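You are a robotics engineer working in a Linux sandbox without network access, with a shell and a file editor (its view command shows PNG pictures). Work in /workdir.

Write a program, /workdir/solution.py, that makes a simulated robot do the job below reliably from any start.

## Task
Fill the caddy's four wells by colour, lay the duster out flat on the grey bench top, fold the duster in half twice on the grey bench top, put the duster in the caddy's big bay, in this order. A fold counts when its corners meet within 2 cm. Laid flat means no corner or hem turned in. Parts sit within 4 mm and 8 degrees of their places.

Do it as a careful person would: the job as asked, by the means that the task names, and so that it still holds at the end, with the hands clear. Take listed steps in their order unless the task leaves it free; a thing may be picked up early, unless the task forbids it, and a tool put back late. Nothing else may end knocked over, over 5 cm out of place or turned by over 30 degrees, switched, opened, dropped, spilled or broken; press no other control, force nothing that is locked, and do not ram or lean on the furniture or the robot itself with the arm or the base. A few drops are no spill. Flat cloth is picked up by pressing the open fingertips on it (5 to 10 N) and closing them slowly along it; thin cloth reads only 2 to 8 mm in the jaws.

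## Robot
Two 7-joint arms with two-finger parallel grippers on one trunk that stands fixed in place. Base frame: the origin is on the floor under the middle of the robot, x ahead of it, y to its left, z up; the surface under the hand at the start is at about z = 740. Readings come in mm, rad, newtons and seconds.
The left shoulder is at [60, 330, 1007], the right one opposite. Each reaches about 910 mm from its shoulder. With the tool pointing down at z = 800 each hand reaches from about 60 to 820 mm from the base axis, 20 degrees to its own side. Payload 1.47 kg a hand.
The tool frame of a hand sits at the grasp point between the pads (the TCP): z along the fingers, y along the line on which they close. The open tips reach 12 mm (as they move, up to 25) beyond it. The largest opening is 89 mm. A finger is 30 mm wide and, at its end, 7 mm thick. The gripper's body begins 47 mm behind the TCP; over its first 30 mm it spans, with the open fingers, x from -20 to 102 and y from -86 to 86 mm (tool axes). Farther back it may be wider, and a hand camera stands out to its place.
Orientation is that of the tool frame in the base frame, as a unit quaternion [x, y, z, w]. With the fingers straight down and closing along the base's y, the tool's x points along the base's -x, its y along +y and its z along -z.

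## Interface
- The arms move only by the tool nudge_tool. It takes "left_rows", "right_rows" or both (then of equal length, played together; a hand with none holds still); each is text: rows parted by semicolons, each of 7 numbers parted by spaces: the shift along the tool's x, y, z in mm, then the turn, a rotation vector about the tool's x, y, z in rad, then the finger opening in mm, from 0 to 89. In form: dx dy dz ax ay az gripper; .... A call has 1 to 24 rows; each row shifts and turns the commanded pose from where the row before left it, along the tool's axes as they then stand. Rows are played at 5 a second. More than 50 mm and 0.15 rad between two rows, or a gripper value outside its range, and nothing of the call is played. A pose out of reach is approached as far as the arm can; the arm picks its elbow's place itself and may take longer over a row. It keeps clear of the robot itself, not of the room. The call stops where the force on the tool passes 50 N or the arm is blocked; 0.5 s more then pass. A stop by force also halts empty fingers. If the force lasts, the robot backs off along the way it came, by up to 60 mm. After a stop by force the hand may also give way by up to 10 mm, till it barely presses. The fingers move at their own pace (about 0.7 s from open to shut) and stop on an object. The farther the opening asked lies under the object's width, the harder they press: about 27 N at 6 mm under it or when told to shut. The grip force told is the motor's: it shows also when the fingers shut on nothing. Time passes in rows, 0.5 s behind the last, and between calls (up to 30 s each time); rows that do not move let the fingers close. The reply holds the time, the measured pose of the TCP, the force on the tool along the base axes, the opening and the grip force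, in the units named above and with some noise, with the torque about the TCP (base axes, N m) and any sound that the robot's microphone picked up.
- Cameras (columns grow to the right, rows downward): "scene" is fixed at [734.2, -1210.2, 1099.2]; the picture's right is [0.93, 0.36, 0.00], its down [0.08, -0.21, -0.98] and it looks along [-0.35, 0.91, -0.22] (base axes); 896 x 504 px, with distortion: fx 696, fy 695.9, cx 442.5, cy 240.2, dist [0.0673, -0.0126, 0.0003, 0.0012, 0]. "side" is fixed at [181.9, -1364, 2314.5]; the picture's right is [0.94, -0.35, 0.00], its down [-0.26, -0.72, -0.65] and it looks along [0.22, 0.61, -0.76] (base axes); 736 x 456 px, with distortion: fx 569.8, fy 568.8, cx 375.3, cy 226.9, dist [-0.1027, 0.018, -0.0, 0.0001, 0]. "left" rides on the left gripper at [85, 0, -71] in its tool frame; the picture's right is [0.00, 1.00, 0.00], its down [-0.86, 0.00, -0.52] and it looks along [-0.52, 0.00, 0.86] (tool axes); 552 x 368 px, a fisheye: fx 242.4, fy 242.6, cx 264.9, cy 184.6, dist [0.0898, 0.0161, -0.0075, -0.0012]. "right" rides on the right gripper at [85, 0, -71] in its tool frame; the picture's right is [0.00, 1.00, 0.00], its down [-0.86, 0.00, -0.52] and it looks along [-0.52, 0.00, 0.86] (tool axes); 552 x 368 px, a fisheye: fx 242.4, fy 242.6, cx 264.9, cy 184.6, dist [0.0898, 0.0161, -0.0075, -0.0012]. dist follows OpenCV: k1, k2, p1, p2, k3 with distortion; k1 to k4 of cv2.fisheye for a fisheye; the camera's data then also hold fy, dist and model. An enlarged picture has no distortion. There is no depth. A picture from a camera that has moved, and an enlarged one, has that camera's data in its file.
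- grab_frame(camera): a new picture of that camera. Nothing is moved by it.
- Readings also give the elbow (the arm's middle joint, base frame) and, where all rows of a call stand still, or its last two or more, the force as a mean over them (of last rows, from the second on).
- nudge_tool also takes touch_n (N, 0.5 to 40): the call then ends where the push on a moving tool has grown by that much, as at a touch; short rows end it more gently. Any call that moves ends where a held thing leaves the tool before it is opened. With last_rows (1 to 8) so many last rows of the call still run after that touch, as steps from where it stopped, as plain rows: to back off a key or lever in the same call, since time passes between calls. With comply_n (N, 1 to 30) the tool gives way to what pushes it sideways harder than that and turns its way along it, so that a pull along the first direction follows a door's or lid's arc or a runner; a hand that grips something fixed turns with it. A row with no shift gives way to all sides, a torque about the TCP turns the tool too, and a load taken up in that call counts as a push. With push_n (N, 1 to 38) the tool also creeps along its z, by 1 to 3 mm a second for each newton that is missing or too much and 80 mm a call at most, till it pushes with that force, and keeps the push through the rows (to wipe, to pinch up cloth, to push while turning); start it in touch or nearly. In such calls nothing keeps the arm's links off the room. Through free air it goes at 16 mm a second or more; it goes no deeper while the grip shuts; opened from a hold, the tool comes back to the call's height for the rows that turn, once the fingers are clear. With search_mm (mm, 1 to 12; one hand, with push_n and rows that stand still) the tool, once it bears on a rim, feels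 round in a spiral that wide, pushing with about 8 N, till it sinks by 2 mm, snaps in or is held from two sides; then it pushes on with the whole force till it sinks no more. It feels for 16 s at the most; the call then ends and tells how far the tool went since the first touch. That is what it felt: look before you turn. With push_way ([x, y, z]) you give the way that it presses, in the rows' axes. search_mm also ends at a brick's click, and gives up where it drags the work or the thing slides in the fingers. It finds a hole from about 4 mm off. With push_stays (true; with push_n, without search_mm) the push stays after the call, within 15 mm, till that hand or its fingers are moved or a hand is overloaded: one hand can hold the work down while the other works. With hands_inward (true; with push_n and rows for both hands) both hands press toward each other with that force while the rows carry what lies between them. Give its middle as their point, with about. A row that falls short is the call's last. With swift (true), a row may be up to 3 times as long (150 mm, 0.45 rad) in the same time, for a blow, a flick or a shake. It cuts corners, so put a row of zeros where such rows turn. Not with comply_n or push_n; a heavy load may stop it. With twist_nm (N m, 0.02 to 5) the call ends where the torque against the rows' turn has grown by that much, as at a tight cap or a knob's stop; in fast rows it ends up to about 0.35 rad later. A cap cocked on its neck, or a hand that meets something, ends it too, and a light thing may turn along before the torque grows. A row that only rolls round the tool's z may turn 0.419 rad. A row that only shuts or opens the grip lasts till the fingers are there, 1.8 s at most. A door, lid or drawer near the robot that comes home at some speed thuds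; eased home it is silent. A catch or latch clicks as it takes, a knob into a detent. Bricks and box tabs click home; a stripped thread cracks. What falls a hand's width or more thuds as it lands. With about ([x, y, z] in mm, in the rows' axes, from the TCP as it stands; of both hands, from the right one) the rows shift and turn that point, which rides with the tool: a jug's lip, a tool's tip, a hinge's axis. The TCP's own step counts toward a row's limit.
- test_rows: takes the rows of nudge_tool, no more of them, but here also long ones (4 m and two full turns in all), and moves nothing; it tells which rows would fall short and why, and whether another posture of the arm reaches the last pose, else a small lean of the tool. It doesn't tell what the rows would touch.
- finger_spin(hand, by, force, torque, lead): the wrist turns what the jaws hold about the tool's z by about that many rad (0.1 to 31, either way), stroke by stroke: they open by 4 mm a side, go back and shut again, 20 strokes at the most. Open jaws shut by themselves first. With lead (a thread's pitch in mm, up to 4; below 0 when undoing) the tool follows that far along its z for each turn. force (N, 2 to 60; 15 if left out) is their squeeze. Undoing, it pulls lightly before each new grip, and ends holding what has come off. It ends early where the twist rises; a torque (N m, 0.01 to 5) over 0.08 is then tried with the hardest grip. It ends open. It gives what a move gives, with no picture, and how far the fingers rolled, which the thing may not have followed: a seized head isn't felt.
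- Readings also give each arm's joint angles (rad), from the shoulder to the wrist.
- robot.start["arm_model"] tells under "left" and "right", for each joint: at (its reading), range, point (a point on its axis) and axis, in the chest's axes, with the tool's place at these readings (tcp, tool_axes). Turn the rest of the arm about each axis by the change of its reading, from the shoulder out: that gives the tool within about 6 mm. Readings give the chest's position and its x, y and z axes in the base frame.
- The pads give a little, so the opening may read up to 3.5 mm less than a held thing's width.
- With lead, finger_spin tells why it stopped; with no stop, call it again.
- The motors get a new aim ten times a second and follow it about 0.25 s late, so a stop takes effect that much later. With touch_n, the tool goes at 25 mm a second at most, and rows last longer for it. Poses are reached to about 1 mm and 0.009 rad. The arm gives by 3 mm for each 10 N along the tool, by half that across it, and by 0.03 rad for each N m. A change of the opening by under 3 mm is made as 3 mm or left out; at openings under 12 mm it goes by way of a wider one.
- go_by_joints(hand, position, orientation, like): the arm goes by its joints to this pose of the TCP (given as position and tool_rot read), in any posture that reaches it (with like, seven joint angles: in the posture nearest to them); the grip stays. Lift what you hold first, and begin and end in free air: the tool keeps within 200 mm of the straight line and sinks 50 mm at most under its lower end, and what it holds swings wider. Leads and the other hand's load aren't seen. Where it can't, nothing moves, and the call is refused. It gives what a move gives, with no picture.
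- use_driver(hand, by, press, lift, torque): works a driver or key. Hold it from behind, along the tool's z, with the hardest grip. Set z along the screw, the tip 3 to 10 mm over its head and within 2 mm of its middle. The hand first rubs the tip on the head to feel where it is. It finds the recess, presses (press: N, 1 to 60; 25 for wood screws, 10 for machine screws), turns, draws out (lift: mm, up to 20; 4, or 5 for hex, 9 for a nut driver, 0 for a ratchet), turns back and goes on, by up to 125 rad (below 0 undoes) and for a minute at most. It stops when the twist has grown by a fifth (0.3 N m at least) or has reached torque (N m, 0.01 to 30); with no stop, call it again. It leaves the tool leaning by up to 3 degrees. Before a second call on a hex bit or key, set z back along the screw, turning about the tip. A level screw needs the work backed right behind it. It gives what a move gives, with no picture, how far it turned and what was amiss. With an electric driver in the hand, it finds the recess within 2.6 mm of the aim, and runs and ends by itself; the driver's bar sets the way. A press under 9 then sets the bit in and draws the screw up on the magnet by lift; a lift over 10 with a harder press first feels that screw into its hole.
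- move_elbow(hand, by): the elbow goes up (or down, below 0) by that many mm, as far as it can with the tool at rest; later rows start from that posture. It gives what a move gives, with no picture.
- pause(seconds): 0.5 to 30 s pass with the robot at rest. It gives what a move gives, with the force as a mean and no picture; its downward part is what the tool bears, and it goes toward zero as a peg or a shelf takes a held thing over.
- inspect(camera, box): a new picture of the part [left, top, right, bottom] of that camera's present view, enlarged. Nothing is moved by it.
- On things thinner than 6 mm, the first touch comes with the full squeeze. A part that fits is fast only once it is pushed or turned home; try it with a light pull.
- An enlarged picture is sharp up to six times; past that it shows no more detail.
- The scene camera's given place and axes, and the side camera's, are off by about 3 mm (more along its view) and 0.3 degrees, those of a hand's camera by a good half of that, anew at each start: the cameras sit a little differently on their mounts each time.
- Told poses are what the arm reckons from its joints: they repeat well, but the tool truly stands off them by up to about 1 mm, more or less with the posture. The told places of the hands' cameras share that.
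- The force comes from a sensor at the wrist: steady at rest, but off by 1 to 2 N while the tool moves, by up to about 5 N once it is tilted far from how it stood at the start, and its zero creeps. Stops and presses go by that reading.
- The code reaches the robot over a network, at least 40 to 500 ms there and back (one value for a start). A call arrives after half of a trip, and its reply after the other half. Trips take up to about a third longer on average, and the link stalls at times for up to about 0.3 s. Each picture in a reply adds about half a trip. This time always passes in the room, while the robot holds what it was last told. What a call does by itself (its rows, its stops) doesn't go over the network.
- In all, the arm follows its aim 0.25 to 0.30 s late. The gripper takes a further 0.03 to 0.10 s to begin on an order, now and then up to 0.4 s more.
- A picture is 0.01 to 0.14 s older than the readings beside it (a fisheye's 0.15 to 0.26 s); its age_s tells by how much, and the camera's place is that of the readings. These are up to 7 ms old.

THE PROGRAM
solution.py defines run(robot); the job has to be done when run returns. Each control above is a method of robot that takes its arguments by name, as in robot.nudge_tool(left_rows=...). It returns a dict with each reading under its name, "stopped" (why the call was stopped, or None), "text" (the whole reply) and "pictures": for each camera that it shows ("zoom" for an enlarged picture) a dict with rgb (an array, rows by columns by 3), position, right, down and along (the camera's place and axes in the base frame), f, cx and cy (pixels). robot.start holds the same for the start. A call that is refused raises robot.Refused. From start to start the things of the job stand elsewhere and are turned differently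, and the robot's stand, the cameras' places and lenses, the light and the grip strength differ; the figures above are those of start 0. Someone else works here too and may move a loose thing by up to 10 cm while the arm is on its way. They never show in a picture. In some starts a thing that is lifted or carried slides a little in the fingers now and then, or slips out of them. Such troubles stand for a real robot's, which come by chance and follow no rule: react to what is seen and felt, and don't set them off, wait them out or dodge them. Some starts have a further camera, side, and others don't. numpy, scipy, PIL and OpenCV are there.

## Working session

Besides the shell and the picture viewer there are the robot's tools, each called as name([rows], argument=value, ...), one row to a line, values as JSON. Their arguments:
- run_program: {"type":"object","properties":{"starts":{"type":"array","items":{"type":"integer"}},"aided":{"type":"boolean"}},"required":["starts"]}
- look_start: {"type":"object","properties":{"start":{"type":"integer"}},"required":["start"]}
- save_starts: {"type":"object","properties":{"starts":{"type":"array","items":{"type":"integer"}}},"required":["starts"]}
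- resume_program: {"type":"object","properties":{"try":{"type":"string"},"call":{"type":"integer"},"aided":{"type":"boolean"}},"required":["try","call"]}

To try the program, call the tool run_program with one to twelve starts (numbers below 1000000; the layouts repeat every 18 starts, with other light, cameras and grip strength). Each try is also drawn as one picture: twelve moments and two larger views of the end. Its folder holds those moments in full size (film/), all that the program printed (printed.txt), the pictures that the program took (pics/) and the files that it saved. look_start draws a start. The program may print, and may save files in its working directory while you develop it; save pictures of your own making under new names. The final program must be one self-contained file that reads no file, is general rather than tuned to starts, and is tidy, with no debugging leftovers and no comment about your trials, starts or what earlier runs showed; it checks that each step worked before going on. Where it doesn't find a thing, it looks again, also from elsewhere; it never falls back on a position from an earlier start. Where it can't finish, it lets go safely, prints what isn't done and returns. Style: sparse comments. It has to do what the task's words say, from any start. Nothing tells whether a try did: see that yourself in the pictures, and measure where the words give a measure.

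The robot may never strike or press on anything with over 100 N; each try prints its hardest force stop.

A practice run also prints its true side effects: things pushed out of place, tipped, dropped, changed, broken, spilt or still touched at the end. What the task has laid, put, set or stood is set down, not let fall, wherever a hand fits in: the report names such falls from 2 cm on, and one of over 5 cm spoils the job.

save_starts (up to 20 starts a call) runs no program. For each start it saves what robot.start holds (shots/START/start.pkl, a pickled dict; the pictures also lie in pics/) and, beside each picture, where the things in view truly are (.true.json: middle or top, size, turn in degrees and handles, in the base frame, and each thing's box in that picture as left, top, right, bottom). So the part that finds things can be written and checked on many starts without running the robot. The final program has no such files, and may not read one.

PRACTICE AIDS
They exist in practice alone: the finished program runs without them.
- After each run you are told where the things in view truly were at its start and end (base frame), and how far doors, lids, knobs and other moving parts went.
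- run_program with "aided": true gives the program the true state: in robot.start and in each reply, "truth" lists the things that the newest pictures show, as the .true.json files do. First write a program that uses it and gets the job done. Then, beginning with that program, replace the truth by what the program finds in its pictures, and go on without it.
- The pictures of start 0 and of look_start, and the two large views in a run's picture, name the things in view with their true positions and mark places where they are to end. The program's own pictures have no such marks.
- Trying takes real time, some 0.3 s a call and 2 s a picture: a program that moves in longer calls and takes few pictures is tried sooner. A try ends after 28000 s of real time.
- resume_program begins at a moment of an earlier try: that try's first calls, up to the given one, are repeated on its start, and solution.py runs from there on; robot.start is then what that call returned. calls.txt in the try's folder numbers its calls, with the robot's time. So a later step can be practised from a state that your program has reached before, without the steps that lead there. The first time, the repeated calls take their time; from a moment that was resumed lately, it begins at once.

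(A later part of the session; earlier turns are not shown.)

```bash
cd /workdir/dev; cat e_cloth.py
```

```text
# ---------------------------------------------------------------- holding the duster

PINCH, MOVES, ROUNDS = 36, 14, 3
NEARBY = np.array(sorted(itertools.product(range(-54, 55, 2), repeat=2), key=norm), float)


class Hold:
    """Where and how a hand pinches. sweep is how far the hand moves while its fingers close."""

    def __init__(self, hand, xy, yaw, lean, opening, cost):
        self.hand, self.xy, self.yaw, self.lean, self.opening, self.cost = hand, xy, yaw, lean, opening, cost
        self.sweep, self.length = vec(0, 0), None


class Hands:
    """Pinching, carrying and laying cloth with one hand or both."""

    def __init__(self, rig, bench):
        self.rig, self.bench = rig, bench
        self.holds = []

    def options(self, h, spot, closing, opening, slack=0, spin=0.0):
        """Holds that close along about this direction. spot gives the place for a direction; spin is a turn to come."""
        chain, found = self.rig.chain[h], []
        for off in range(-slack, slack + 1, 15):
            xy = spot(way(heading(closing) + off))
            if xy is None:
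                continue
            outward = heading(xy - chain.shoulder[:2])
            for flip in (90, -90):
                yaw = wrap(heading(closing) + off + flip, outward)
                twist = max(abs(yaw - outward), abs(yaw + spin - outward))
                for lean in range(0, 37 * (twist < 140), 3):
                    R = tool(yaw, lean, yaw + 180 * (abs(yaw - outward) > 90))
                    p = at(xy, 14 * abs(R[2, 0])) - R @ FINGERTIP
                    if chain.spare(p, R) > 18 and self.bench.room(p + gripper_points(opening) @ R.T) > 6:
                        cost = 0.015 * lean + 0.012 * abs(off) + 0.002 * max(0, twist - 90)
                        found.append(Hold(h, xy, yaw, lean * (1 if abs(yaw - outward) <= 90 else -1), opening, cost))
                        break
        return found

    def choose(self, *options):
        """The cheapest choice of one hold per hand that the arms can take together."""
        choices = [holds for holds in itertools.product(*options)
                   if len(holds) == 1 or norm(holds[0].xy + holds[0].sweep - holds[1].xy - holds[1].sweep) > 145]
        for holds in sorted(choices, key=lambda holds: sum(k.cost for k in holds))[:12]:
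            bones = [self.rig.chain[k.hand].bones(*self.hover(k, 0)) for k in holds]
            if all(b is not None for b in bones) and (
                    len(bones) == 1 or np.linalg.norm(bones[0][:, None] - bones[1], axis=2).min() > 155):
                return list(holds)
        return []

    def hover(self, k, height):
        return self.rig.fingertips(k.hand, k.xy, height, k.yaw, k.lean)

    def approach(self, holds):
        rig = self.rig
        if len(holds) == 1:
            rig.make_way(holds[0].hand)
        return not rig.move({k.hand: rig.legs_to(k.hand, *self.hover(k, 150 + 60 * (self.bench.from_caddy(k.xy) < 120)), k.opening)
                             + [self.hover(k, 20)] for k in holds}, step=45)

    def touch(self, holds):
        for k in holds:
            self.rig.move({k.hand: [self.hover(k, 14), self.hover(k, -12)]}, step=4, touch_n=3, rest=0)
            log('touch', k.hand, k.xy, k.yaw, k.lean, self.rig.pose(k.hand)[0][2] - self.hover(k, 0)[0][2])

    def close(self, holds, force=7):
        rig = self.rig
        shares = np.r_[0, 0, np.linspace(0, 1, int(holds[0].opening / 4.2) + 1)[1:], 1, 1]
        paths = {}
        for k in holds:
            p, R = rig.pose(k.hand)
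            paths[k.hand] = [(p + np.r_[k.sweep, 0] * s, R, k.opening * (1 - s)) for s in shares]
            k.xy = k.xy + k.sweep
        rig.nudge(paths, push_n=force)
        self.holds += holds
        log('pinched', [rig.width(k.hand) for k in holds])
        return self.all_held()

    def pinch(self, holds):
        if not self.approach(holds):
            return False
        self.touch(holds)
        return self.close(holds)

    def has(self, hold):
        return 0.55 < self.rig.width(hold.hand) < 25

    def all_held(self):
        return all(map(self.has, self.holds))

    def middle(self):
        return np.mean([k.xy for k in self.holds], 0)

    def apart(self):
        return norm(self.holds[0].xy - self.holds[1].xy)

    def carry(self, *stations, step=30.0, rest=1):
        """Takes the holds as one piece through stations of (middle, height[, turn[, tilt]])."""
        legs = {k.hand: [] for k in self.holds}
        for xy, height, *more in stations:
            spin = more.pop(0) if more else 0
            M, middle = turn(UP, spin)[:2, :2], self.middle()
            for k in self.holds:
                k.xy, k.yaw, k.sweep = xy + M @ (k.xy - middle), k.yaw + spin, M @ k.sweep
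                legs[k.hand].append(self.rig.fingertips(k.hand, k.xy, height, k.yaw, k.lean, *more))
        why = self.rig.move(legs, step=step, rest=rest)
        if why or not self.all_held():
            log('carry failed', why and why[:60], [self.rig.width(k.hand) for k in self.holds])
        elif height > 100:
            self.rig.raise_elbows()
        return not why and self.all_held()

    def tauten(self, most):
        """Draws the left hand away from the right till the cloth between them pulls."""
        rig = self.rig
        left, right = sorted(self.holds, key=lambda k: k.hand)
        apart, (p, _) = unit(left.xy - right.xy), rig.pose('left')
        if most > 4:
            why = rig.move({'left': (p + most * np.r_[apart, 0],)}, step=3.5, touch_n=3, rest=0)
            left.xy = left.xy + ((rig.pose('left')[0] - p)[:2] @ apart - 5 * bool(why)) * apart
            log('taut', norm(rig.pose('left')[0] - p), norm(left.xy - right.xy), bool(why), rig.width('left'), rig.width('right'))
        return self.all_held()

    def let_go(self, iron=False):
        """Opens the fingers. With iron they press on the cloth meanwhile, which spreads the pleat out again."""
        rig, paths = self.rig, {}
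        if iron:
            opening = self.holds[0].opening
            shares = np.r_[0, 0, 0, np.linspace(13 / opening, 1.1, int(opening / 6)), 1.1]
            for k in self.holds:
                p, R = rig.pose(k.hand)
                paths[k.hand] = [(p - np.r_[k.sweep, 0] * s, R, k.opening * s) for s in shares]
            rig.nudge(paths, push_n=4)
        else:
            rig.set_fingers(**{k.hand: 20 for k in self.holds})
        self.back_off([k.hand for k in self.holds])
        self.holds = []

    def back_off(self, hands):
        rig, legs = self.rig, {}
        for h in hands:
            p, R = rig.pose(h)
            clear = p - 60 * R[:, 2]
            legs[h] = [(p - 30 * R[:, 2],), (rig.within_reach(h, at(clear, max(clear[2] - BENCH, 185)), R),)]
        rig.move(legs, rest=0)
        rig.part_hands()

    def set_down(self, near):
        """After a failed move: lays down what is still held, and frees the hands."""
        rig = self.rig
        for k in self.holds:
            p, R = rig.pose(k.hand)
            k.xy, k.yaw, k.lean = (p + R @ FINGERTIP)[:2], yaw_of(R), 0
        height = min(rig.pose(k.hand)[0][2] for k in self.holds) - BENCH - FINGERTIP[2]
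        if height > 45:
            self.carry((self.middle(), max(height, 420)), (near, 420), (near + (0, 90), 30))
        self.let_go()


class Air:
    """Taking hold of the duster while it hangs from the other hand."""

    def __init__(self, rig, hands, xy):
        self.rig, self.hands, self.top = rig, hands, at(xy, 600)

    @staticmethod
    def pointing(tips, toward, dip, roll=0):
        R = tool(toward, 90 - dip) @ turn(UP, roll)
        return tips - R @ FINGERTIP, R

    def tips(self, h):
        p, R = self.rig.pose(h)
        return p + R @ FINGERTIP

    def hang(self, h):
        return not self.rig.move({h: self.pointing(self.top, -45 * SIDE[h], 35)}, step=35) and self.hands.all_held()

    def viewpoints(self, h):
        for toward in -SIDE[h] * vec(5, 50, 95):
            R = tool(toward, 72)
            yield at(self.top[:2] - 260 * way(toward), 470) - R @ self.rig.mount[h][0], R

    def survey(self, h):
        """The hanging duster's shape, and its lowest point."""
        pics = []
        for p, R in self.viewpoints(h):
            if not self.rig.swing(h, p, R):
                self.rig.move({h: (p, R)}, step=45)
            pics.append(self.rig.picture(h))
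        shape = carve(self.top, pics)
        if len(shape) < 200 or not self.hands.all_held():
            return None, None
        tip = shape[shape[:, 2] < shape[:, 2].min() + 7].mean(0)
        show_air(pics, shape, tip)
        return shape, tip

    def take(self, h, tips, toward, dip, thickest):
        """Brings the open fingers in from the side and shuts them."""
        rig, (p, R) = self.rig, self.pointing(tips, toward, dip)
        outside = p - 130 * R[:, 2], R
        if not rig.swing(h, *outside):
            log('no swing', h, outside[0], toward)
            return False
        if not rig.move({h: [(*outside, 89), (p, R)]}, step=18):
            snap('reach', [Hold(h, 0, 0, 0, 0, 0)], 200, True)
            rig.set_fingers(**{h: 0})
            hold = Hold(h, tips[:2], toward, 90 - dip, 89, 0)
            log('pinched', [rig.width(h)], tips - self.top, toward, rig.now[h + '_elbow'], truth='duster')
            if self.hands.has(hold) and rig.width(h) < thickest:
                self.hands.holds.append(hold)
                return True
            rig.set_fingers(**{h: 89})
        rig.move({h: outside}, step=25)
        return False

    def take_tip(self):
        for above, thickest in ((15, 6), (28, 12)):
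            shape, tip = self.survey('right')
            if shape is None:
                break
            neck = shape[abs(shape[:, 2] - tip[2] - above) < 7]
            neck = neck[np.linalg.norm(neck - tip, axis=1) < 50].mean(0)
            if self.take('right', np.r_[neck[:2] + 24 * way(80), tip[2] + above - 5], 80, 12, thickest):
                return True
        return False

    def hand_over(self):
        """The right hand rises with its corner while the left one sinks and lets go."""
        rig, hands = self.rig, self.hands
        span = min(norm(self.tips('left') - self.tips('right')) - 10, 250)
        low = self.top + span * vec(0, 0.7, -0.7)
        if rig.move({'left': [self.pointing(self.top + span * vec(0, 0.6, -0.5), -45, 50), self.pointing(low, -45, 50)],
                     'right': [self.pointing(self.top + span * vec(0, -0.3, -0.5), 70, 35), self.pointing(self.top, 45, 45)]},
                    step=35, rest=0) or not hands.all_held():
            return False
        rig.set_fingers(left=50)
        hands.holds = hands.holds[1:]
        rig.move({'left': (rig.pose('left')[0] + (-60, 90, 30),)}, rest=0)
        return hands.all_held()

    def take_side(self):
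        """Takes the flute that stands out most from the line between the held corner and the lowest one."""
        tried = []
        for thickest in (3.6, 3.6, 8):
            shape, tip = self.survey('left')
            if shape is None:
                break
            side = shape[(shape[:, 2] > tip[2] + 50) & (shape[:, 2] < self.top[2] - 195)]
            if len(side) == 0:
                break
            share = (self.top[2] - side[:, 2:]) / (self.top[2] - tip[2])
            out = (side - self.top - share * (tip - self.top))[:, :2]
            toward = min((-5, -95), key=lambda a: (out @ way(a)).min() + 20 * tried.count(a))
            reach = -out @ way(toward)
            level = np.percentile(side[reach > reach.max() - 5, 2], 10) + 10
            fin = side[(abs(side[:, 2] - level) < 14) & (reach > reach.max() - 16), :2]
            spot = fin.mean(0)
            spot += way(toward) * ((fin @ way(toward)).min() - spot @ way(toward) + 31)
            log('side', reach.max(), toward, level - tip[2], self.top[2] - tip[2], np.ptp(fin @ perp(way(toward))))
            if self.take('left', np.r_[spot, level], toward, 20, thickest):
                return True
            tried.append(toward)
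        return False

    def level(self):
        """Brings both holds side by side, with the fingers down."""
        rig, hands = self.rig, self.hands
        half = min(norm(self.tips('left') - self.tips('right')) - 10, 280) / 2
        for k in hands.holds:
            k.xy, k.yaw, k.lean = self.top[:2] + (-40, SIDE[k.hand] * half), -90 * SIDE[k.hand], 25
        why = rig.move({k.hand: hands.hover(k, 360) for k in hands.holds}, step=35)
        return not why and hands.all_held()


# ---------------------------------------------------------------- laying out and folding

class Duster:
    def __init__(self, rig, bench):
        self.rig, self.bench, self.hands = rig, bench, Hands(rig, bench)
        self.place = vec(max(bench.front + DUSTER / 2 + 22, 570), max(bench.caddy_side + DUSTER / 2 + 75, 90))
        self.near = self.place
        self.outline, self.missed, self.pulls = None, [], 0

    def view(self, near):
        rig, R = self.rig, tool(0, 18)
        h, other = HANDS if near[1] > -80 else HANDS[::-1]
        p = rig.within_reach(h, rig.over(h, near - (50, 0), 370, R), R)
        rig.move({h: rig.legs_to(h, p, R, 89), other: rig.legs_to(other, *rig.parked(other))}, step=48, rest=2)
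        rig.straighten(*HANDS)
        return find_duster(rig.close_up(h, disc(near, 270, 0)), near, self.bench.level(near))

    def look(self):
        """Finds the whole duster from above."""
        elsewhere = [self.place + d for d in ((0, 300), (0, -300), (100, 0))]
        for _ in range(6):
            self.outline, whole = self.view(self.near)
            if self.outline is not None:
                self.near = self.outline.middle
                if whole:
                    return self.outline
            elif elsewhere:
                self.near = elsewhere.pop(0)
        raise GiveUp('the duster was not found')

    def spot_by(self, site, opening=PINCH):
        """Gives, for a closing direction, the place nearest to a site with both fingers well on the cloth."""
        places = site + NEARBY
        places = places[places[:, 0] > self.bench.front + 20]

        def spot(closing):
            feet = [a * (opening / 2 + 12) * closing + b * perp(closing) for a in (-1, 1) for b in (-12, 12)]
            good = np.all([self.outline.covers(places + f) for f in feet], 0)
            return places[good.argmax()] if good.any() else None
        return spot

    def hem_holds(self, a, b):
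        """The cheapest way to take a hem's ends so that the hands can then turn to face the robot."""
        along, plans = unit(b - a), []
        spots = self.spot_by(a), self.spot_by(b)
        for order in (HANDS, HANDS[::-1]):
            spin = wrap(90 - heading(-along * SIDE[order[0]]))
            if abs(spin) > 115:
                continue
            options = [self.hands.options(h, spot, along, PINCH, 90, spin) for h, spot in zip(order, spots)]
            for holds, inward in zip(options, (along, -along)):
< truncated lines 330-333 >
...* abs(cross(closing, along) * (closing @ along))
            holds = self.hands.choose(*options)
            if holds:
                misses_edge = (order == HANDS) * (3 + 4 * self.pulls)
                plans.append((sum(k.cost for k in holds) + 0.002 * abs(spin) + misses_edge, holds))
        return min(plans, key=lambda v: v[0], default=(0, None))

    def best_hem(self):
        """The most promising free hem of a rumpled duster: (worth, holds, way to the body)."""
        hems = []
        for a, b in itertools.permutations(self.outline.sites(), 2):
            length, along = norm(b.xy - a.xy), unit(b.xy - a.xy)
            if 170 < length < DUSTER + 12 and min(a.forth @ along, -b.back @ along) > 0.955:
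                worth = 0.8 + 0.005 * (length - 200) + 0.4 * (a.square + b.square)
                hems.append((worth * ((0.25 + a.clean) * (0.25 + b.clean)) ** 0.6, a.xy, b.xy))
        best, tried = (0.0, None, None), []
        for worth, a, b in sorted(hems, key=lambda v: -v[0]):
            if worth < max(best[0], 0.8) or len(tried) > 7:
                break
            if all(norm(a - p) + norm(b - q) > 35 for p, q in tried):
                tried.append((a, b))
                cost, holds = self.hem_holds(a, b)
                worth *= max(0.2, 1 - 0.05 * cost) * self.untried(a) * self.untried(b)
                if holds and worth > best[0]:
                    best = worth, holds, perp(unit(b - a))
        return best

    def best_side(self):
        """The hem to hold so that the flawed corners of a nearly flat duster trail."""
        corners, flaws = self.outline.corners(), self.outline.flaws()
        best = 0.0, None, None
        for i in range(4):
            a, b = corners[i - 1], corners[i]
            cost, holds = self.hem_holds(a, b)
            along = unit(b - a)
            worth = (5 - (flaws[i - 1] + flaws[i]) * (1 - 0.4 * abs(along[0])) - 0.17 * cost) * self.untried(a) * self.untried(b)
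            log('  side', heading(-perp(along)), cost, bool(holds), worth)
            if holds and worth > best[0]:
                best = worth, holds, perp(along)
        return best

    def untried(self, site):
        return 0.75 ** sum(norm(site - xy) < 60 for xy in self.missed)

    def pinch(self, holds):
        if self.hands.pinch(holds):
            return True
        self.missed += [k.xy for k in holds if not self.hands.has(k)]
        return False

    def lay_hem(self, body):
        """Lifts a hem and lays the duster out from it. body is the way from the hem to the rest."""
        hands = self.hands
        left, right = sorted(hands.holds, key=lambda k: k.hand)
        here, spin = hands.middle(), wrap(90 - heading(left.xy - right.xy))
        back = vec(np.sign((turn(UP, spin)[:2, :2] @ body)[0]), 0)
        return (hands.carry((here + 25 * body, 90), (here + 70 * body, 305), (self.place, 305, spin))
                and hands.tauten(30) and self.lay(back, 305))

    def lay(self, back, height):
        """Trails the hanging duster out flat, over the bench's edge if it is to lie on that side."""
        hands = self.hands
        snap('hang2', hands.holds)
        end = self.place - (DUSTER / 2 - 12) * back
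        end[1] = max(end[1], self.bench.caddy_side + 85 + hands.apart() / 2)
        if back[0] < 0:
            edge = vec(self.bench.front, end[1])
            run = [(edge - (35, 0), height), (edge - (35, 0), height - 110), (edge + (90, 0), 90)]
        else:
            run = [(end + 370 * back, height), (end + 360 * back, 258), (end + 260 * back, 225)]
        if not hands.carry(run[0], step=40, rest=2) or not hands.carry(*run[1:], (end + 60 * back, 28), (end, 3), step=24):
            return False
        hands.let_go(iron=all(k.opening < 89 for k in hands.holds))
        self.near, self.missed = vec(self.place[0], end[1]), []
        self.pulls = self.pulls + 1 if back[0] > 0 else 0
        return True

    def first_hold(self):
        """A wide pinch, by the left hand if it can, near the place that stands out most."""
        o, options = self.outline, []
        rated = [((0.3 + 0.3 * s.clean + 0.4 * s.square + 0.006 * norm(s.xy - o.middle)) * self.untried(s.xy) ** 2, s)
                 for s in o.sites()]
        for (worth, site), h in itertools.product(sorted(rated, key=lambda v: -v[0])[:10], HANDS):
            holds = self.hands.options(h, self.spot_by(site.xy, 46), site.forth, 46, 90)
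            for k in holds:
                k.cost += 0.03 * norm(k.xy - site.xy) + 0.002 * abs(k.yaw + 45 * SIDE[h])
            options += [(worth - 0.2 * k.cost - 2 * (h == 'right'), k) for k in self.hands.choose(holds)]
        if not options:
            raise GiveUp('the duster is out of reach')
        hold = max(options, key=lambda v: v[0])[1]
        show(self.outline, [hold], 'unfurl')
        return hold

    def unfurl(self):
        """Lets the duster hang, hands it over by its lowest corner, takes its side and lays it out."""
        hands, hold = self.hands, self.first_hold()
        if not self.pinch([hold]):
            return False
        drift = unit(self.near - hold.xy)
        if not hands.carry((hold.xy + 40 * drift, 200), (hold.xy + 50 * drift, 400), rest=0):
            return False
        air = Air(self.rig, hands, vec(590, max(self.bench.caddy_side + 170, 20)))
        if not air.hang(hold.hand) or hold.hand == 'left' and not (air.take_tip() and air.hand_over()):
            return False
        if not (air.take_side() and air.level() and hands.tauten(150)):
            return False
        return self.lay(vec(-1 if hands.apart() < 285 else 1, 0), 345)

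    def is_flat(self):
        o = self.outline
        if o.share < 0.92:
            return False
        lengths = o.lengths()
        log('flat?', o.share, np.round(lengths), np.round(o.gaps()), o.creased(), o.flaws().tolist(), truth='duster')
        return (min(lengths) > DUSTER - 21 and min(lengths[:2] + lengths[2:]) > 2 * (DUSTER - 14)
                and max(o.gaps()) < 6.8 and o.creased() < 600)

    def lay_flat(self):
        best, stalls = 0.0, 0
        for _ in range(MOVES):
            o = self.look()
            if self.is_flat():
                show(o, [], 'FLAT')
                return True
            stalls = stalls + 1 if o.share < min(best + 0.04, 0.8) else 0
            best = max(best, o.share)
            worth, holds, body = self.best_side() if o.share > 0.89 else self.best_hem()
            if worth > 0.95 + 0.35 * stalls:
                show(o, holds, 'hem %.2f' % worth)
                done = self.pinch(holds) and self.lay_hem(body)
            else:
                best, stalls = 0.0, 0
                done = self.unfurl()
            if not done and self.hands.holds:
                self.hands.set_down(self.place)
        show(self.look(), [], 'end')
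        return False

    def crease(self, across):
        """The line that halves the duster: its middle, its direction, and its length."""
        lines = self.outline.lines()
        i = max(range(4), key=lambda i: perp(lines[i][1]) @ across)
        (a, da), (b, db), (c, dc), (d, dd) = lines[i:] + lines[:i]
        along = unit(da - dc)
        ends = [m + e * cross(along, (a + c) / 2 - m) / cross(along, e) for m, e in ((d, dd), (b, db))]
        return (ends[0] + ends[1]) / 2, along, norm(ends[1] - ends[0])

    def still_there(self, pic):
        """Compares what a hand's camera sees round the open fingers with the outline."""
        o = self.outline
        seen, bare = (o.plan.take(pic, m) > 0.5 for m in (pic['masks']['orange'], pic['masks']['pale'] | pic['masks']['navy']))
        near = np.linalg.norm(o.plan.xy - pic['position'][:2], axis=2) < 190
        spare = ndimage.binary_dilation(o.mask, iterations=12), ndimage.binary_erosion(o.mask, iterations=6)
        astray = np.count_nonzero(near & (seen & ~spare[0] | bare & spare[1])) * o.plan.cell ** 2
        log('astray', astray)
        return astray < 2000

    @staticmethod
    def ends(hold, pic):
        """How far the duster reaches to either side of a hold, along the way that the fingers close."""
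        steps = np.arange(-190, 190, 0.5)
        lines = [hold.xy + steps[:, None] * way(hold.yaw + 90) + d * way(hold.yaw) for d in (-8, 0, 8)]
        seen = np.mean([sample(pic, 'orange', np.c_[line, np.full(len(line), BENCH + 2)]) for line in lines], 0) > 0.5
        return steps[seen][[0, -1]] if seen.any() else vec(0, 0)

    def between_fingers(self, hold, pic):
        """Where the picture shows the middle between the open fingertips, from where it should be."""
        p, R = self.rig.pose(hold.hand)
        steps = np.arange(0, hold.opening / 2 + 10, 0.2)
        shut = [sample(pic, 'orange', p + R @ (8, 0, 12) - side * steps[:, None] * R[:, 1]) < 0.5 for side in (1, -1)]
        gaps = [steps[s.argmax()] for s in shut]
        return (gaps[0] - gaps[1]) / 2 if abs(sum(gaps) - hold.opening) < 16 and abs(gaps[0] - gaps[1]) < 10 else 0.0

    def grip(self, holds, force, centre=None):
        """Pinches the laid-out duster, unless it has been moved meanwhile. centre is a shift from its true middle."""
        hands = self.hands
        there = bool(holds) and hands.approach(holds)
        pics = [self.rig.picture(k.hand) for k in holds]
        if not there or not self.still_there(pics[0]):
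            if holds:
                hands.back_off([k.hand for k in holds])
            return False
        for k, pic in zip(holds, pics):
            if centre is not None:
                ends = self.ends(k, pic)
                shift = ends.mean() - self.between_fingers(k, pic)
                log('centre', k.hand, k.xy, k.yaw, ends, self.between_fingers(k, pic), truth='duster')
                k.xy, k.length = k.xy + centre + np.clip(shift, -15, 15) * way(k.yaw + 90), np.ptp(ends)
        hands.touch(holds)
        return hands.close(holds, force)

    def has_both_layers(self):
        """A pinch that has the lower layer too draws the ends in, and farther still when it is lifted."""
        hands, hold = self.hands, self.hands.holds[0]
        drawn = [hold.length - np.ptp(self.ends(hold, self.rig.picture(hold.hand)))]
        log('drawn', drawn, truth='duster')
        if 2.9 < self.rig.width(hold.hand) < 7.5 and drawn[0] > 0.55 * hold.opening and hands.carry((hold.xy, 28), step=8):
            drawn.append(hold.length - np.ptp(self.ends(hold, self.rig.picture(hold.hand))))
            log('drawn', drawn, self.rig.width(hold.hand), truth='duster')
            if drawn[1] > drawn[0] + 8:
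                return True
            hands.carry((hold.xy, 2), step=8)
            hold.opening += 20
        hands.let_go(iron=True)
        return False

    def fold(self, toward, end, drag):
        """Lifts the duster by its crease, so that the halves hang together, and trails both down the same way."""
        hands = self.hands
        spin = wrap(heading(toward) - hands.holds[0].yaw - 90, 0, 180)
        start, tilt = end - drag * toward, turn(np.r_[perp(toward), 0], 35)
        if not hands.carry((hands.middle(), 160), (start - 165 * toward, 160, spin), step=22, rest=2):
            return False
        snap('hang', hands.holds, 130)
        if not hands.carry((start - 125 * toward, 115), (start - 15 * toward, 25, 0, tilt), (end - 15 * toward, 14, 0, tilt),
                           (end, 4, 0, tilt), step=15):
            return False
        hands.let_go()
        self.near = end - 65 * toward
        return True

    def fold_first(self, attempt):
        middle, along, length = self.crease(vec(1, 0))
        along = along * np.sign(along[1])
        holds = self.hands.choose(*[
            self.hands.options(h, lambda _: middle + SIDE[h] * (length / 2 - 20) * along, perp(along), 36) for h in HANDS])
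        end = vec(max(self.bench.front + 35, 450), self.place[1])
        return self.grip(holds, 7, vec(1, 0)) and self.fold(vec(-1, 0), end, 45)

    def fold_second(self, attempt):
        middle, along, _ = self.crease(vec(0, 1))
        holds = self.hands.choose(self.hands.options('left', lambda _: middle, perp(along), (44, 48, 41)[attempt % 3]))
        end = vec(middle[0], max(self.bench.caddy_side + 90, 10))
        return self.grip(holds, 14, vec(0, 2)) and self.has_both_layers() and self.fold(vec(0, -1), end, 85)

    def stow(self, attempt):
        hands, bay, ahead = self.hands, self.bench.bay, self.bench.ahead
        middle, along, _ = self.crease(vec(0, 1))
        body = perp(along) * np.sign(perp(along)[1])
        spin = wrap(heading(ahead) - heading(body))
        if not self.grip(hands.choose(hands.options('right', lambda _: middle - 33 * body, body, 68, 0, spin)), 9):
            return False
        if not hands.carry((middle, 80), (middle + 10 * body, 240), (bay + 40 * ahead, 240, spin),
                           (bay + 60 * ahead, 125), step=35, rest=2):
            return False
        if not hands.carry((bay + 45 * ahead, 85), (bay - 5 * ahead, 28), (bay - 33 * ahead, 12), step=12):
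            return False
        hands.let_go(iron=True)
        self.near = bay
        return True

    def folds(self):
        """How many times the duster lies neatly folded in half, by its outline; None if it lies any other way."""
        short, long = self.outline.size()
        filled = self.outline.share * DUSTER ** 2 / (short * long)
        log('size', short, long, filled, spread_of(), truth='duster')
        if self.is_flat():
            return 0
        if filled > 0.92 and abs(short - 148) < 9 and abs(long - 296) < 15:
            return 1
        if filled > 0.88 and short > 135 and long < 168:
            return 2
        return None

    def in_bay(self):
        log('in bay', self.bench.in_bay(self.outline.rim).min(), self.outline.middle - self.bench.bay)
        return self.bench.in_bay(self.outline.rim).min() > 0

    def advance(self, step, folds):
        """Makes a step from a duster with so many folds, once more if it has stayed as it was."""
        for attempt in range(5):
            if step == self.stow:
                self.bench.review()
            done = step(attempt)
            if not done and self.hands.holds:
                self.hands.set_down(self.place)
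            show(self.look(), [], step.__name__)
            if done or self.folds() != folds:
                return done
        return False

    def put_away(self):
        """Lays the duster out, folds it twice and stows it; starts afresh if a step comes out wrong."""
        for _ in range(ROUNDS):
            if not self.lay_flat():
                raise GiveUp('the duster could not be laid out flat')
            if (self.advance(self.fold_first, 0) and self.folds() == 1
                    and self.advance(self.fold_second, 1) and self.folds() == 2
                    and self.advance(self.stow, 2) and self.folds() == 2 and self.in_bay()):
                return
        raise GiveUp('the duster could not be folded neatly')
```

```bash
cd /workdir/dev; cat d_outline.py dbg.py x0.py m5.py m6.py
```

```text
# ---------------------------------------------------------------- the duster's outline

DUSTER = 300.0


def fit_line(points):
    middle = points.mean(0)
    d = np.linalg.svd(points - middle, full_matrices=False)[2][0]
    return middle, d * np.sign(d @ (points[-1] - points[0]))


def cross(a, b):
    return a[..., 0] * b[..., 1] - a[..., 1] * b[..., 0]


class Tip:
    """A convex corner of an outline, with the straight runs that leave it."""

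    def __init__(self, rim, i):
        self.index, self.xy = i, rim[i]
        sides = [rim[(i + s * np.arange(len(rim) // 2)) % len(rim)] for s in (-1, 1)]
        lines = [fit_line(side[4:24]) for side in sides]
        self.back, self.forth = lines[0][1], lines[1][1]
        self.angle = math.degrees(math.acos(np.clip(self.back @ self.forth, -1, 1)))
        self.rough = max(abs(cross(d, side[4:24] - m)).max() for side, (m, d) in zip(sides, lines))
        meet = lines[0][0] + self.back * cross(lines[1][0] - lines[0][0], self.forth) / (cross(self.back, self.forth) + 1e-9)
        self.blunt = norm(meet - self.xy)
        self.square = math.exp(-((self.angle - 88) / 19) ** 2 - (self.blunt / 14) ** 2 - (self.rough / 6) ** 2)


class Site:
    """A point of the rim that a hand might take, with the ways in which the rim runs on from it."""

    def __init__(self, outline, i, tip=None):
        self.xy, self.clean, self.square = outline.rim[i], outline.clean[i], tip.square if tip else 0.0
        self.back, self.forth = (tip.back, tip.forth) if tip else (-outline.forth[i], outline.forth[i])


class Outline:
    """The duster's rim as seen from above, counter-clockwise with a point every 2 mm."""

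    def __init__(self, plan, mask):
        contour = max(cv2.findContours(mask.astype(np.uint8), cv2.RETR_EXTERNAL, cv2.CHAIN_APPROX_NONE)[0], key=len)
        rim = ndimage.gaussian_filter1d(plan.xy[contour[:, 0, 1], contour[:, 0, 0]], 1.2, axis=0, mode='wrap')
        if cross(rim, np.roll(rim, -1, 0)).sum() < 0:
            rim = rim[::-1]
        rim = np.vstack([rim, rim[:1]])
        run = np.r_[0, np.cumsum(np.linalg.norm(np.diff(rim, axis=0), axis=1))]
        self.rim = rim = np.stack([np.interp(np.arange(0, run[-1], 2.0), run, c) for c in rim.T], 1)
        self.plan, self.mask = plan, ndimage.binary_fill_holes(mask)
        self.share = self.mask.sum() * plan.cell ** 2 / DUSTER ** 2
        self.middle = plan.xy[self.mask].mean(0)
        a, b = rim - np.roll(rim, 10, 0), np.roll(rim, -10, 0) - rim
        bend = np.arctan2(cross(a, b), (a * b).sum(1))
        peaks = (bend > 0.5) & (bend == ndimage.maximum_filter1d(bend, 21, mode='wrap'))
        self.tips = [Tip(rim, i) for i in np.flatnonzero(peaks)]
        self.forth = np.array([unit(d) for d in np.roll(rim, -7, 0) - np.roll(rim, 7, 0)])
        self.inward = self.forth[:, ::-1] * (-1, 1)

    def judge(self, red, bare):
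        """Rates the rim: a single flat layer darkens the bench beside it hardly at all and has no edges behind it."""
        def blur(image, where, mm):
            weight = cv2.GaussianBlur(where.astype(np.float32), (0, 0), mm / self.plan.cell)
            return cv2.GaussianBlur(image * where, (0, 0), mm / self.plan.cell) / (weight + 1e-6)
        away = ndimage.distance_transform_edt(~self.mask) * self.plan.cell
        lit = self.plan.read(blur(red, bare & (away > 20) & (away < 45), 14), self.rim - 22 * self.inward)
        beside = np.mean([self.plan.read(red, self.rim - d * self.inward) for d in (4, 5, 6, 7)], 0)
        self.halo = ndimage.uniform_filter1d(np.clip(1 - beside / (lit + 1e-6), 0, 0.3) + (lit < 20), 9, mode='wrap')
        shade = blur(np.log(red + 8), ndimage.binary_erosion(self.mask, iterations=2), 1.6)
        steep = np.hypot(*np.gradient(shade, self.plan.cell)) > 0.011
        self.creases = steep & ndimage.binary_erosion(self.mask, iterations=4)
        self.ruffled = blur(self.creases.astype(np.float32), self.mask, 11)
        behind = self.plan.read(self.ruffled, self.rim + 16 * self.inward)
        self.clean = ndimage.uniform_filter1d(np.exp(-(self.halo / 0.105) ** 2), 19, mode='wrap') * np.exp(-behind / 0.3)

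    def sites(self):
        plain = [i for i in range(0, len(self.rim), 7) if all(norm(self.rim[i] - t.xy) > 30 for t in self.tips)]
        return [Site(self, t.index, t) for t in self.tips] + [Site(self, i) for i in plain]

    def covers(self, xy):
        return self.plan.read(self.mask, np.atleast_2d(xy)) > 0.5

    def box(self):
        """The corners of the smallest rectangle round the rim."""
        return cv2.boxPoints(cv2.minAreaRect(self.rim.astype(np.float32))).astype(float)

    def size(self):
        box = self.box()
        return sorted((norm(box[1] - box[0]), norm(box[2] - box[1])))

    def sides(self):
        """The middles of the four sides of a roughly rectangular rim, counter-clockwise."""
        n = len(self.rim)
        ends = sorted(np.linalg.norm(self.rim - c, axis=1).argmin() for c in self.box())
        return [self.rim[(a + np.arange((b - a) % n + 1)) % n] for a, b in zip(ends, ends[1:] + ends[:1])]

    def lines(self):
        return [fit_line(side[len(side) // 8:-len(side) // 8]) for side in self.sides()]

    def corners(self):
        """Where the four straightened sides meet."""
        lines = self.lines()
        return np.array([m + d * cross(n - m, e) / (cross(d, e) + 1e-9)
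                         for (m, d), (n, e) in zip(lines, lines[1:] + lines[:1])])

    def lengths(self):
        corners = self.corners()
        return np.linalg.norm(corners - np.roll(corners, 1, 0), axis=1)

    def gaps(self):
        """How far the rim falls short of each corner."""
        return np.array([np.linalg.norm(self.rim - c, axis=1).min() for c in self.corners()])

    def creased(self, near=None):
        """The area of the creases, in all or round a place."""
        places = self.plan.xy[self.creases]
        return self.plan.cell ** 2 * (len(places) if near is None else np.sum(np.linalg.norm(places - near, axis=1) < 110))

    def flaws(self):
        """How badly each corner lies, from 0 to 1."""
        corners, lengths = self.corners(), self.lengths()
        short = np.clip(DUSTER - 9 - np.minimum(lengths, np.roll(lengths, -1)), 0, 12)
        shaded = [1 - self.clean[np.linalg.norm(self.rim - c, axis=1) < 70].mean() for c in corners]
        creased = np.array([self.creased(c) for c in corners])
        return np.minimum(np.maximum(self.gaps() - 4.5, 0) / 4 + creased / 600 + short * (0.02 + 0.08 * vec(*shaded)), 1)


def find_duster(pic, near, level=0.0):
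    """The duster's outline in a picture from above, and whether all of it shows."""
    plan = Plan(near, 360, 1.5, level + 1)
    seen = ndimage.binary_opening(plan.take(pic, pic['masks']['orange']) > 0.5)
    patches = blobs(ndimage.binary_closing(seen, iterations=2), 1500)
    if not patches:
        return None, False
    sat = plan.take(pic, pic['hsv'][1])
    mask = max(patches, key=lambda b: np.maximum(sat[b[0]] - 0.55, 0).sum())[0]
    open_view = plan.take(pic, ~finger_mask(pic)) > 0.5
    open_view[[0, -1]] = open_view[:, [0, -1]] = False
    outline = Outline(plan, mask)
    outline.judge(plan.take(pic, pic['rgb'][..., 0]), plan.take(pic, pic['masks']['pale']) > 0.9)
    return outline, np.count_nonzero(ndimage.binary_dilation(mask, iterations=3) & ~open_view) < 12


def carve(top, pics):
    """Points, 4 mm apart, of the space that the duster takes up as it hangs from a place."""
    points = top + np.moveaxis(np.mgrid[-140:141:4, -140:141:4, -440:-90:4], 0, -1)
    votes = np.zeros(points.shape[:3], int)
    for pic in pics:
        hue, sat, val = pic['hsv']
        cloth = ndimage.binary_closing((hue > 0) & (hue < 28) & (sat > 0.36) & (val > 0.14), iterations=2)
        verdict = np.where(ndimage.binary_fill_holes(cloth), 1, np.where(finger_mask(pic), 0, -9))
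        votes += ndimage.map_coordinates(verdict, np.moveaxis(project(pic, points)[..., ::-1], -1, 0), order=0)
    labels, count = ndimage.label(votes >= 2, np.ones((3, 3, 3)))
    return points[labels == 1 + np.bincount(labels.ravel())[1:].argmax()] if count else np.zeros((0, 3))


import time as _time
_T0 = _time.time()
_DBG = dict(rig=None, truth={})
np.set_printoptions(precision=1, suppress=True, linewidth=200)


def fmt(v):
    if isinstance(v, (float, np.floating)):
        return '%.2f' % v if abs(v) < 10 else '%.1f' % v
    if isinstance(v, (list, tuple)):
        return '(' + ' '.join(fmt(x) for x in v) + ')'
    return str(v)


def log(*a, truth=None):
    rig = _DBG['rig']
    a = [fmt(v) for v in a]
    t = _DBG['truth'].get(truth)
    if t:
        a += ['| TRUE', ' '.join('%d,%d,%d' % tuple(c) for c in t.get('own_corners') or [t['centre']]), t.get('lies_open') or t.get('tilt')]
    with open('log.txt', 'a') as f:
        print('[%d %.0fs %.0fw]' % (_DBG['n'], rig.now.get('time', 0) if rig else 0, _time.time() - _T0), *a, file=f)


class Spy:
    def __init__(self, robot):
        self._r = robot
        self.start, self.Refused = robot.start, robot.Refused
        _DBG['n'] = 0
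        if robot.start.get('time', 1) != 0:
            import pickle
            self.start = dict(robot.pause(seconds=0.5))
            self.start['arm_model'] = robot.start.get('arm_model') or pickle.load(open('/workdir/shots/0/start.pkl', 'rb'))['arm_model']
            self.start['pictures'] = {h: robot.grab_frame(camera=h)['pictures'][h] for h in HANDS}
        self._note(robot.start)

    def _note(self, r):
        for t in r.get('truth', []):
            _DBG['truth'][t['name']] = t

    def __getattr__(self, name):
        def call(**kw):
            r = getattr(self._r, name)(**kw)
            _DBG['n'] += 1
            self._note(r)
            if r.get('pictures'):
                with open('pics.txt', 'a') as f:
                    import glob, json
                    rig = _DBG['rig']
                    print(json.dumps(dict(n=_DBG['n'], file=sorted(glob.glob('pics/*.png'))[-1], cam=kw.get('camera'), truth=r.get('truth'),
                                          now={k: v for k, v in (rig.now if rig else {}).items() if k.endswith(('position', 'rot', 'width'))})), file=f)
            extra = [l for l in r['text'].split('\n') if not l.startswith(('time', 'left_', 'right_', 'chest', 'left joints', 'right joints', 'taken')) and 'times; it has' not in l and 'stops so far' not in l]
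            extra = [l for l in extra if 'as much as was asked' not in l]
            text = ' / '.join(extra)[:260]
            if text and text not in _DBG.setdefault('said', set()):
                _DBG['said'].add(text)
                log('   !', name, text)
            return r
        return call


def show(o, holds=(), tag=''):
    _DBG['k'] = _DBG.get('k', 0) + 1
    pic, plan = _DBG['pic'], Plan(o.middle, 230, 1.15, 1.0)
    im = np.dstack([plan.take(pic, pic['rgb'][..., c]) for c in (2, 1, 0)]).astype(np.uint8)[::-1, ::-1].copy()

    def px(xy):
        ij = (np.asarray(xy[:2]) - plan.origin) / plan.cell
        return int(plan.shape[1] - 1 - ij[1]), int(plan.shape[0] - 1 - ij[0])
    for p, d, c in zip(o.rim[::3], o.inward[::3], o.clean[::3]):
        if c > 0.25:
            cv2.line(im, px(p - 9 * d), px(p - (9 + 14 * c) * d), (0, 170, 0) if c > 0.6 else (0, 200, 220), 2)
    for k in holds:
        c = way(k.yaw + 90)
        for s in (-1, 1):
            m = k.xy + s * (k.opening / 2 + 3) * c
            cv2.line(im, px(m - 15 * perp(c)), px(m + 15 * perp(c)), (255, 0, 0) if k.hand == 'left' else (255, 255, 0), 5)
    for i, c in enumerate(_DBG['truth'].get('duster', {}).get('own_corners', [])):
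        cv2.circle(im, px(c), 4, (0, 0, 0), -1)
        cv2.putText(im, 'ABCD'[i], px(np.array(c[:2]) - (0, 5)), 0, 0.7, (0, 0, 0), 2)
    cv2.putText(im, '%.2f %s' % (o.share, tag), (4, 392), 0, 0.85, (160, 0, 0), 2)
    cv2.imwrite('v%02d_%d.png' % (_DBG['k'], _DBG['n']), im)
    log('>>', tag)


def snap(tag, holds, size=230, level=False):
    rig = _DBG['rig']
    if 'scene' not in _DBG:
        _DBG['scene'] = rig.robot.start['pictures'].get('scene') or rig.robot.grab_frame(camera='scene')['pictures']['scene']
    sc = _DBG['scene']
    c = np.mean([rig.pose(k.hand)[0] for k in holds], 0)
    c[2] = c[2] + 90 if level else (c[2] + BENCH) / 2 + 20
    u = project(sc, c)
    r = sc['f'] * size / norm(c - sc['position'])
    box = np.clip(np.r_[u - r, u + r], 0, [896, 504, 896, 504]).astype(int).tolist()
    im = rig.robot.inspect(camera='scene', box=box)['pictures']['zoom']['rgb']
    _DBG['k'] = _DBG.get('k', 0) + 1
    cv2.imwrite('v%02d_%d_%s.png' % (_DBG['k'], _DBG['n'], tag), im[..., ::-1])
    log(tag, truth='duster')


_sort_colours = sort_colours


def sort_colours(pic, grey):
    _DBG['pic'] = pic
    return _sort_colours(pic, grey)


def spread_of():
    c = np.array(_DBG['truth'].get('duster', {}).get('own_corners', np.zeros((4, 3))))
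    return sorted(round(norm(a - b)) for a, b in itertools.combinations(c, 2))


def show_air(pics, shape, tip):
    ims = []
    for pic in pics:
        top = np.r_[shape[:, :2].mean(0), BENCH + 380]
        side = perp(unit((top - pic['position'])[:2]))
        z, u = np.mgrid[230:-250:-1.2, 150:-150:-1.2]
        uv = project(pic, top + u[..., None] * np.r_[side, 0] + z[..., None] * UP).astype(np.float32)
        im = pic['rgb'][..., ::-1].copy()
        cv2.circle(im, tuple(int(v) for v in project(pic, tip)), 3, (255, 0, 0), -1)
        for c in _DBG['truth'].get('duster', {}).get('own_corners', []):
            cv2.circle(im, tuple(int(v) for v in project(pic, c)), 2, (0, 0, 0), -1)
        ims.append(cv2.remap(im, uv[..., 0], uv[..., 1], cv2.INTER_LINEAR))
    _DBG['k'] = _DBG.get('k', 0) + 1
    cv2.imwrite('v%02d_%d_air.png' % (_DBG['k'], _DBG['n']), np.hstack(ims))
    log('tip', tip, truth='duster')


def setup(robot):
    rig = _DBG['rig'] = Rig(Spy(robot))
    rig.opening = {h: min(89, rig.width(h)) for h in HANDS}
    rig.robot.grab_frame(camera='scene')
    T = _DBG['truth']
    bx, by = T['grey bench top']['top'][:2]
    b = Bench(rig)
    top = max([T[n]['centre'][1] for n in ('polish jar', 'dust brush', 'swab tube', 'screen spray') if n in T] + [-999])
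    b.bay, b.ahead, b.front, b.caddy_side = vec(bx - 147, by - 345), vec(1, 0), bx - 340, max(by - 245, top + 25)
    b.wells = {c: b.bay + (130, y) for c, y in zip(THINGS, (-66.5, -16.5, 24.5, 72.4))}
    d = Duster(rig, b)
    d.near = vec(*T['duster']['centre'][:2])
    return rig, d


def corners(rig, h='left'):
    rig.robot.grab_frame(camera=h)
    return np.array(_DBG['truth']['duster']['own_corners'])


def run(robot):
    rig = _DBG['rig'] = Rig(Spy(robot))
    bench = Bench(rig)
    rig.swing('left', *rig.parked('left')[:2])
    rig.swing('right', at((490, -250), 340), tool(0, 31))
    bench.locate()
    bench.locate_front()
    w = Wells(rig, bench)
    print(w.fill())
    log('wells done', bench.review())
    d = Duster(rig, bench)
    try:
        d.put_away()
    except GiveUp as e:
        print(e)
    log('end', bench.review())
    rig.move({h: rig.parked(h) for h in HANDS})


def run(robot):
    rig, d = setup(robot)
    for h in HANDS:
        rig.swing(h, *rig.parked(h)[:2])
    d.bench.review = lambda: None
    look = d.look

    def limited():
        o = look()
        if rig.now['time'] > LIMIT:
            show(o, [], 'out of time')
            raise GiveUp('time')
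        return o
    d.look = limited
    try:
        d.put_away()
        log('DONE')
    except GiveUp as e:
        log('gave up', e)


LIMIT = 400
```

```bash
cd /workdir/dev; ./mk.sh a_core.py dbg.py b_see.py c_wells.py d_outline.py e_cloth.py x0.py m6.py; python3 lint.py; sed -n 322,338p e_cloth.py
```

```text
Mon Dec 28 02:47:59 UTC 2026
never used Wells
never used locate_front
never used fill
        along, plans = unit(b - a), []
        spots = self.spot_by(a), self.spot_by(b)
        for order in (HANDS, HANDS[::-1]):
            spin = wrap(90 - heading(-along * SIDE[order[0]]))
            if abs(spin) > 115:
                continue
            options = [self.hands.options(h, spot, along, PINCH, 90, spin) for h, spot in zip(order, spots)]
            for holds, inward in zip(options, (along, -along)):
                for k in holds:
                    closing = way(k.yaw + 90)
                    k.sweep = 16 * (closing @ inward) * closing
                    k.cost += 2 * abs(cross(closing, along) * (closing @ along))
            holds = self.hands.choose(*options)
            if holds:
                misses_edge = (order == HANDS) * (3 + 4 * self.pulls)
                plans.append((sum(k.cost for k in holds) + 0.002 * abs(spin) + misses_edge, holds))
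        return min(plans, key=lambda v: v[0], default=(0, None))
```

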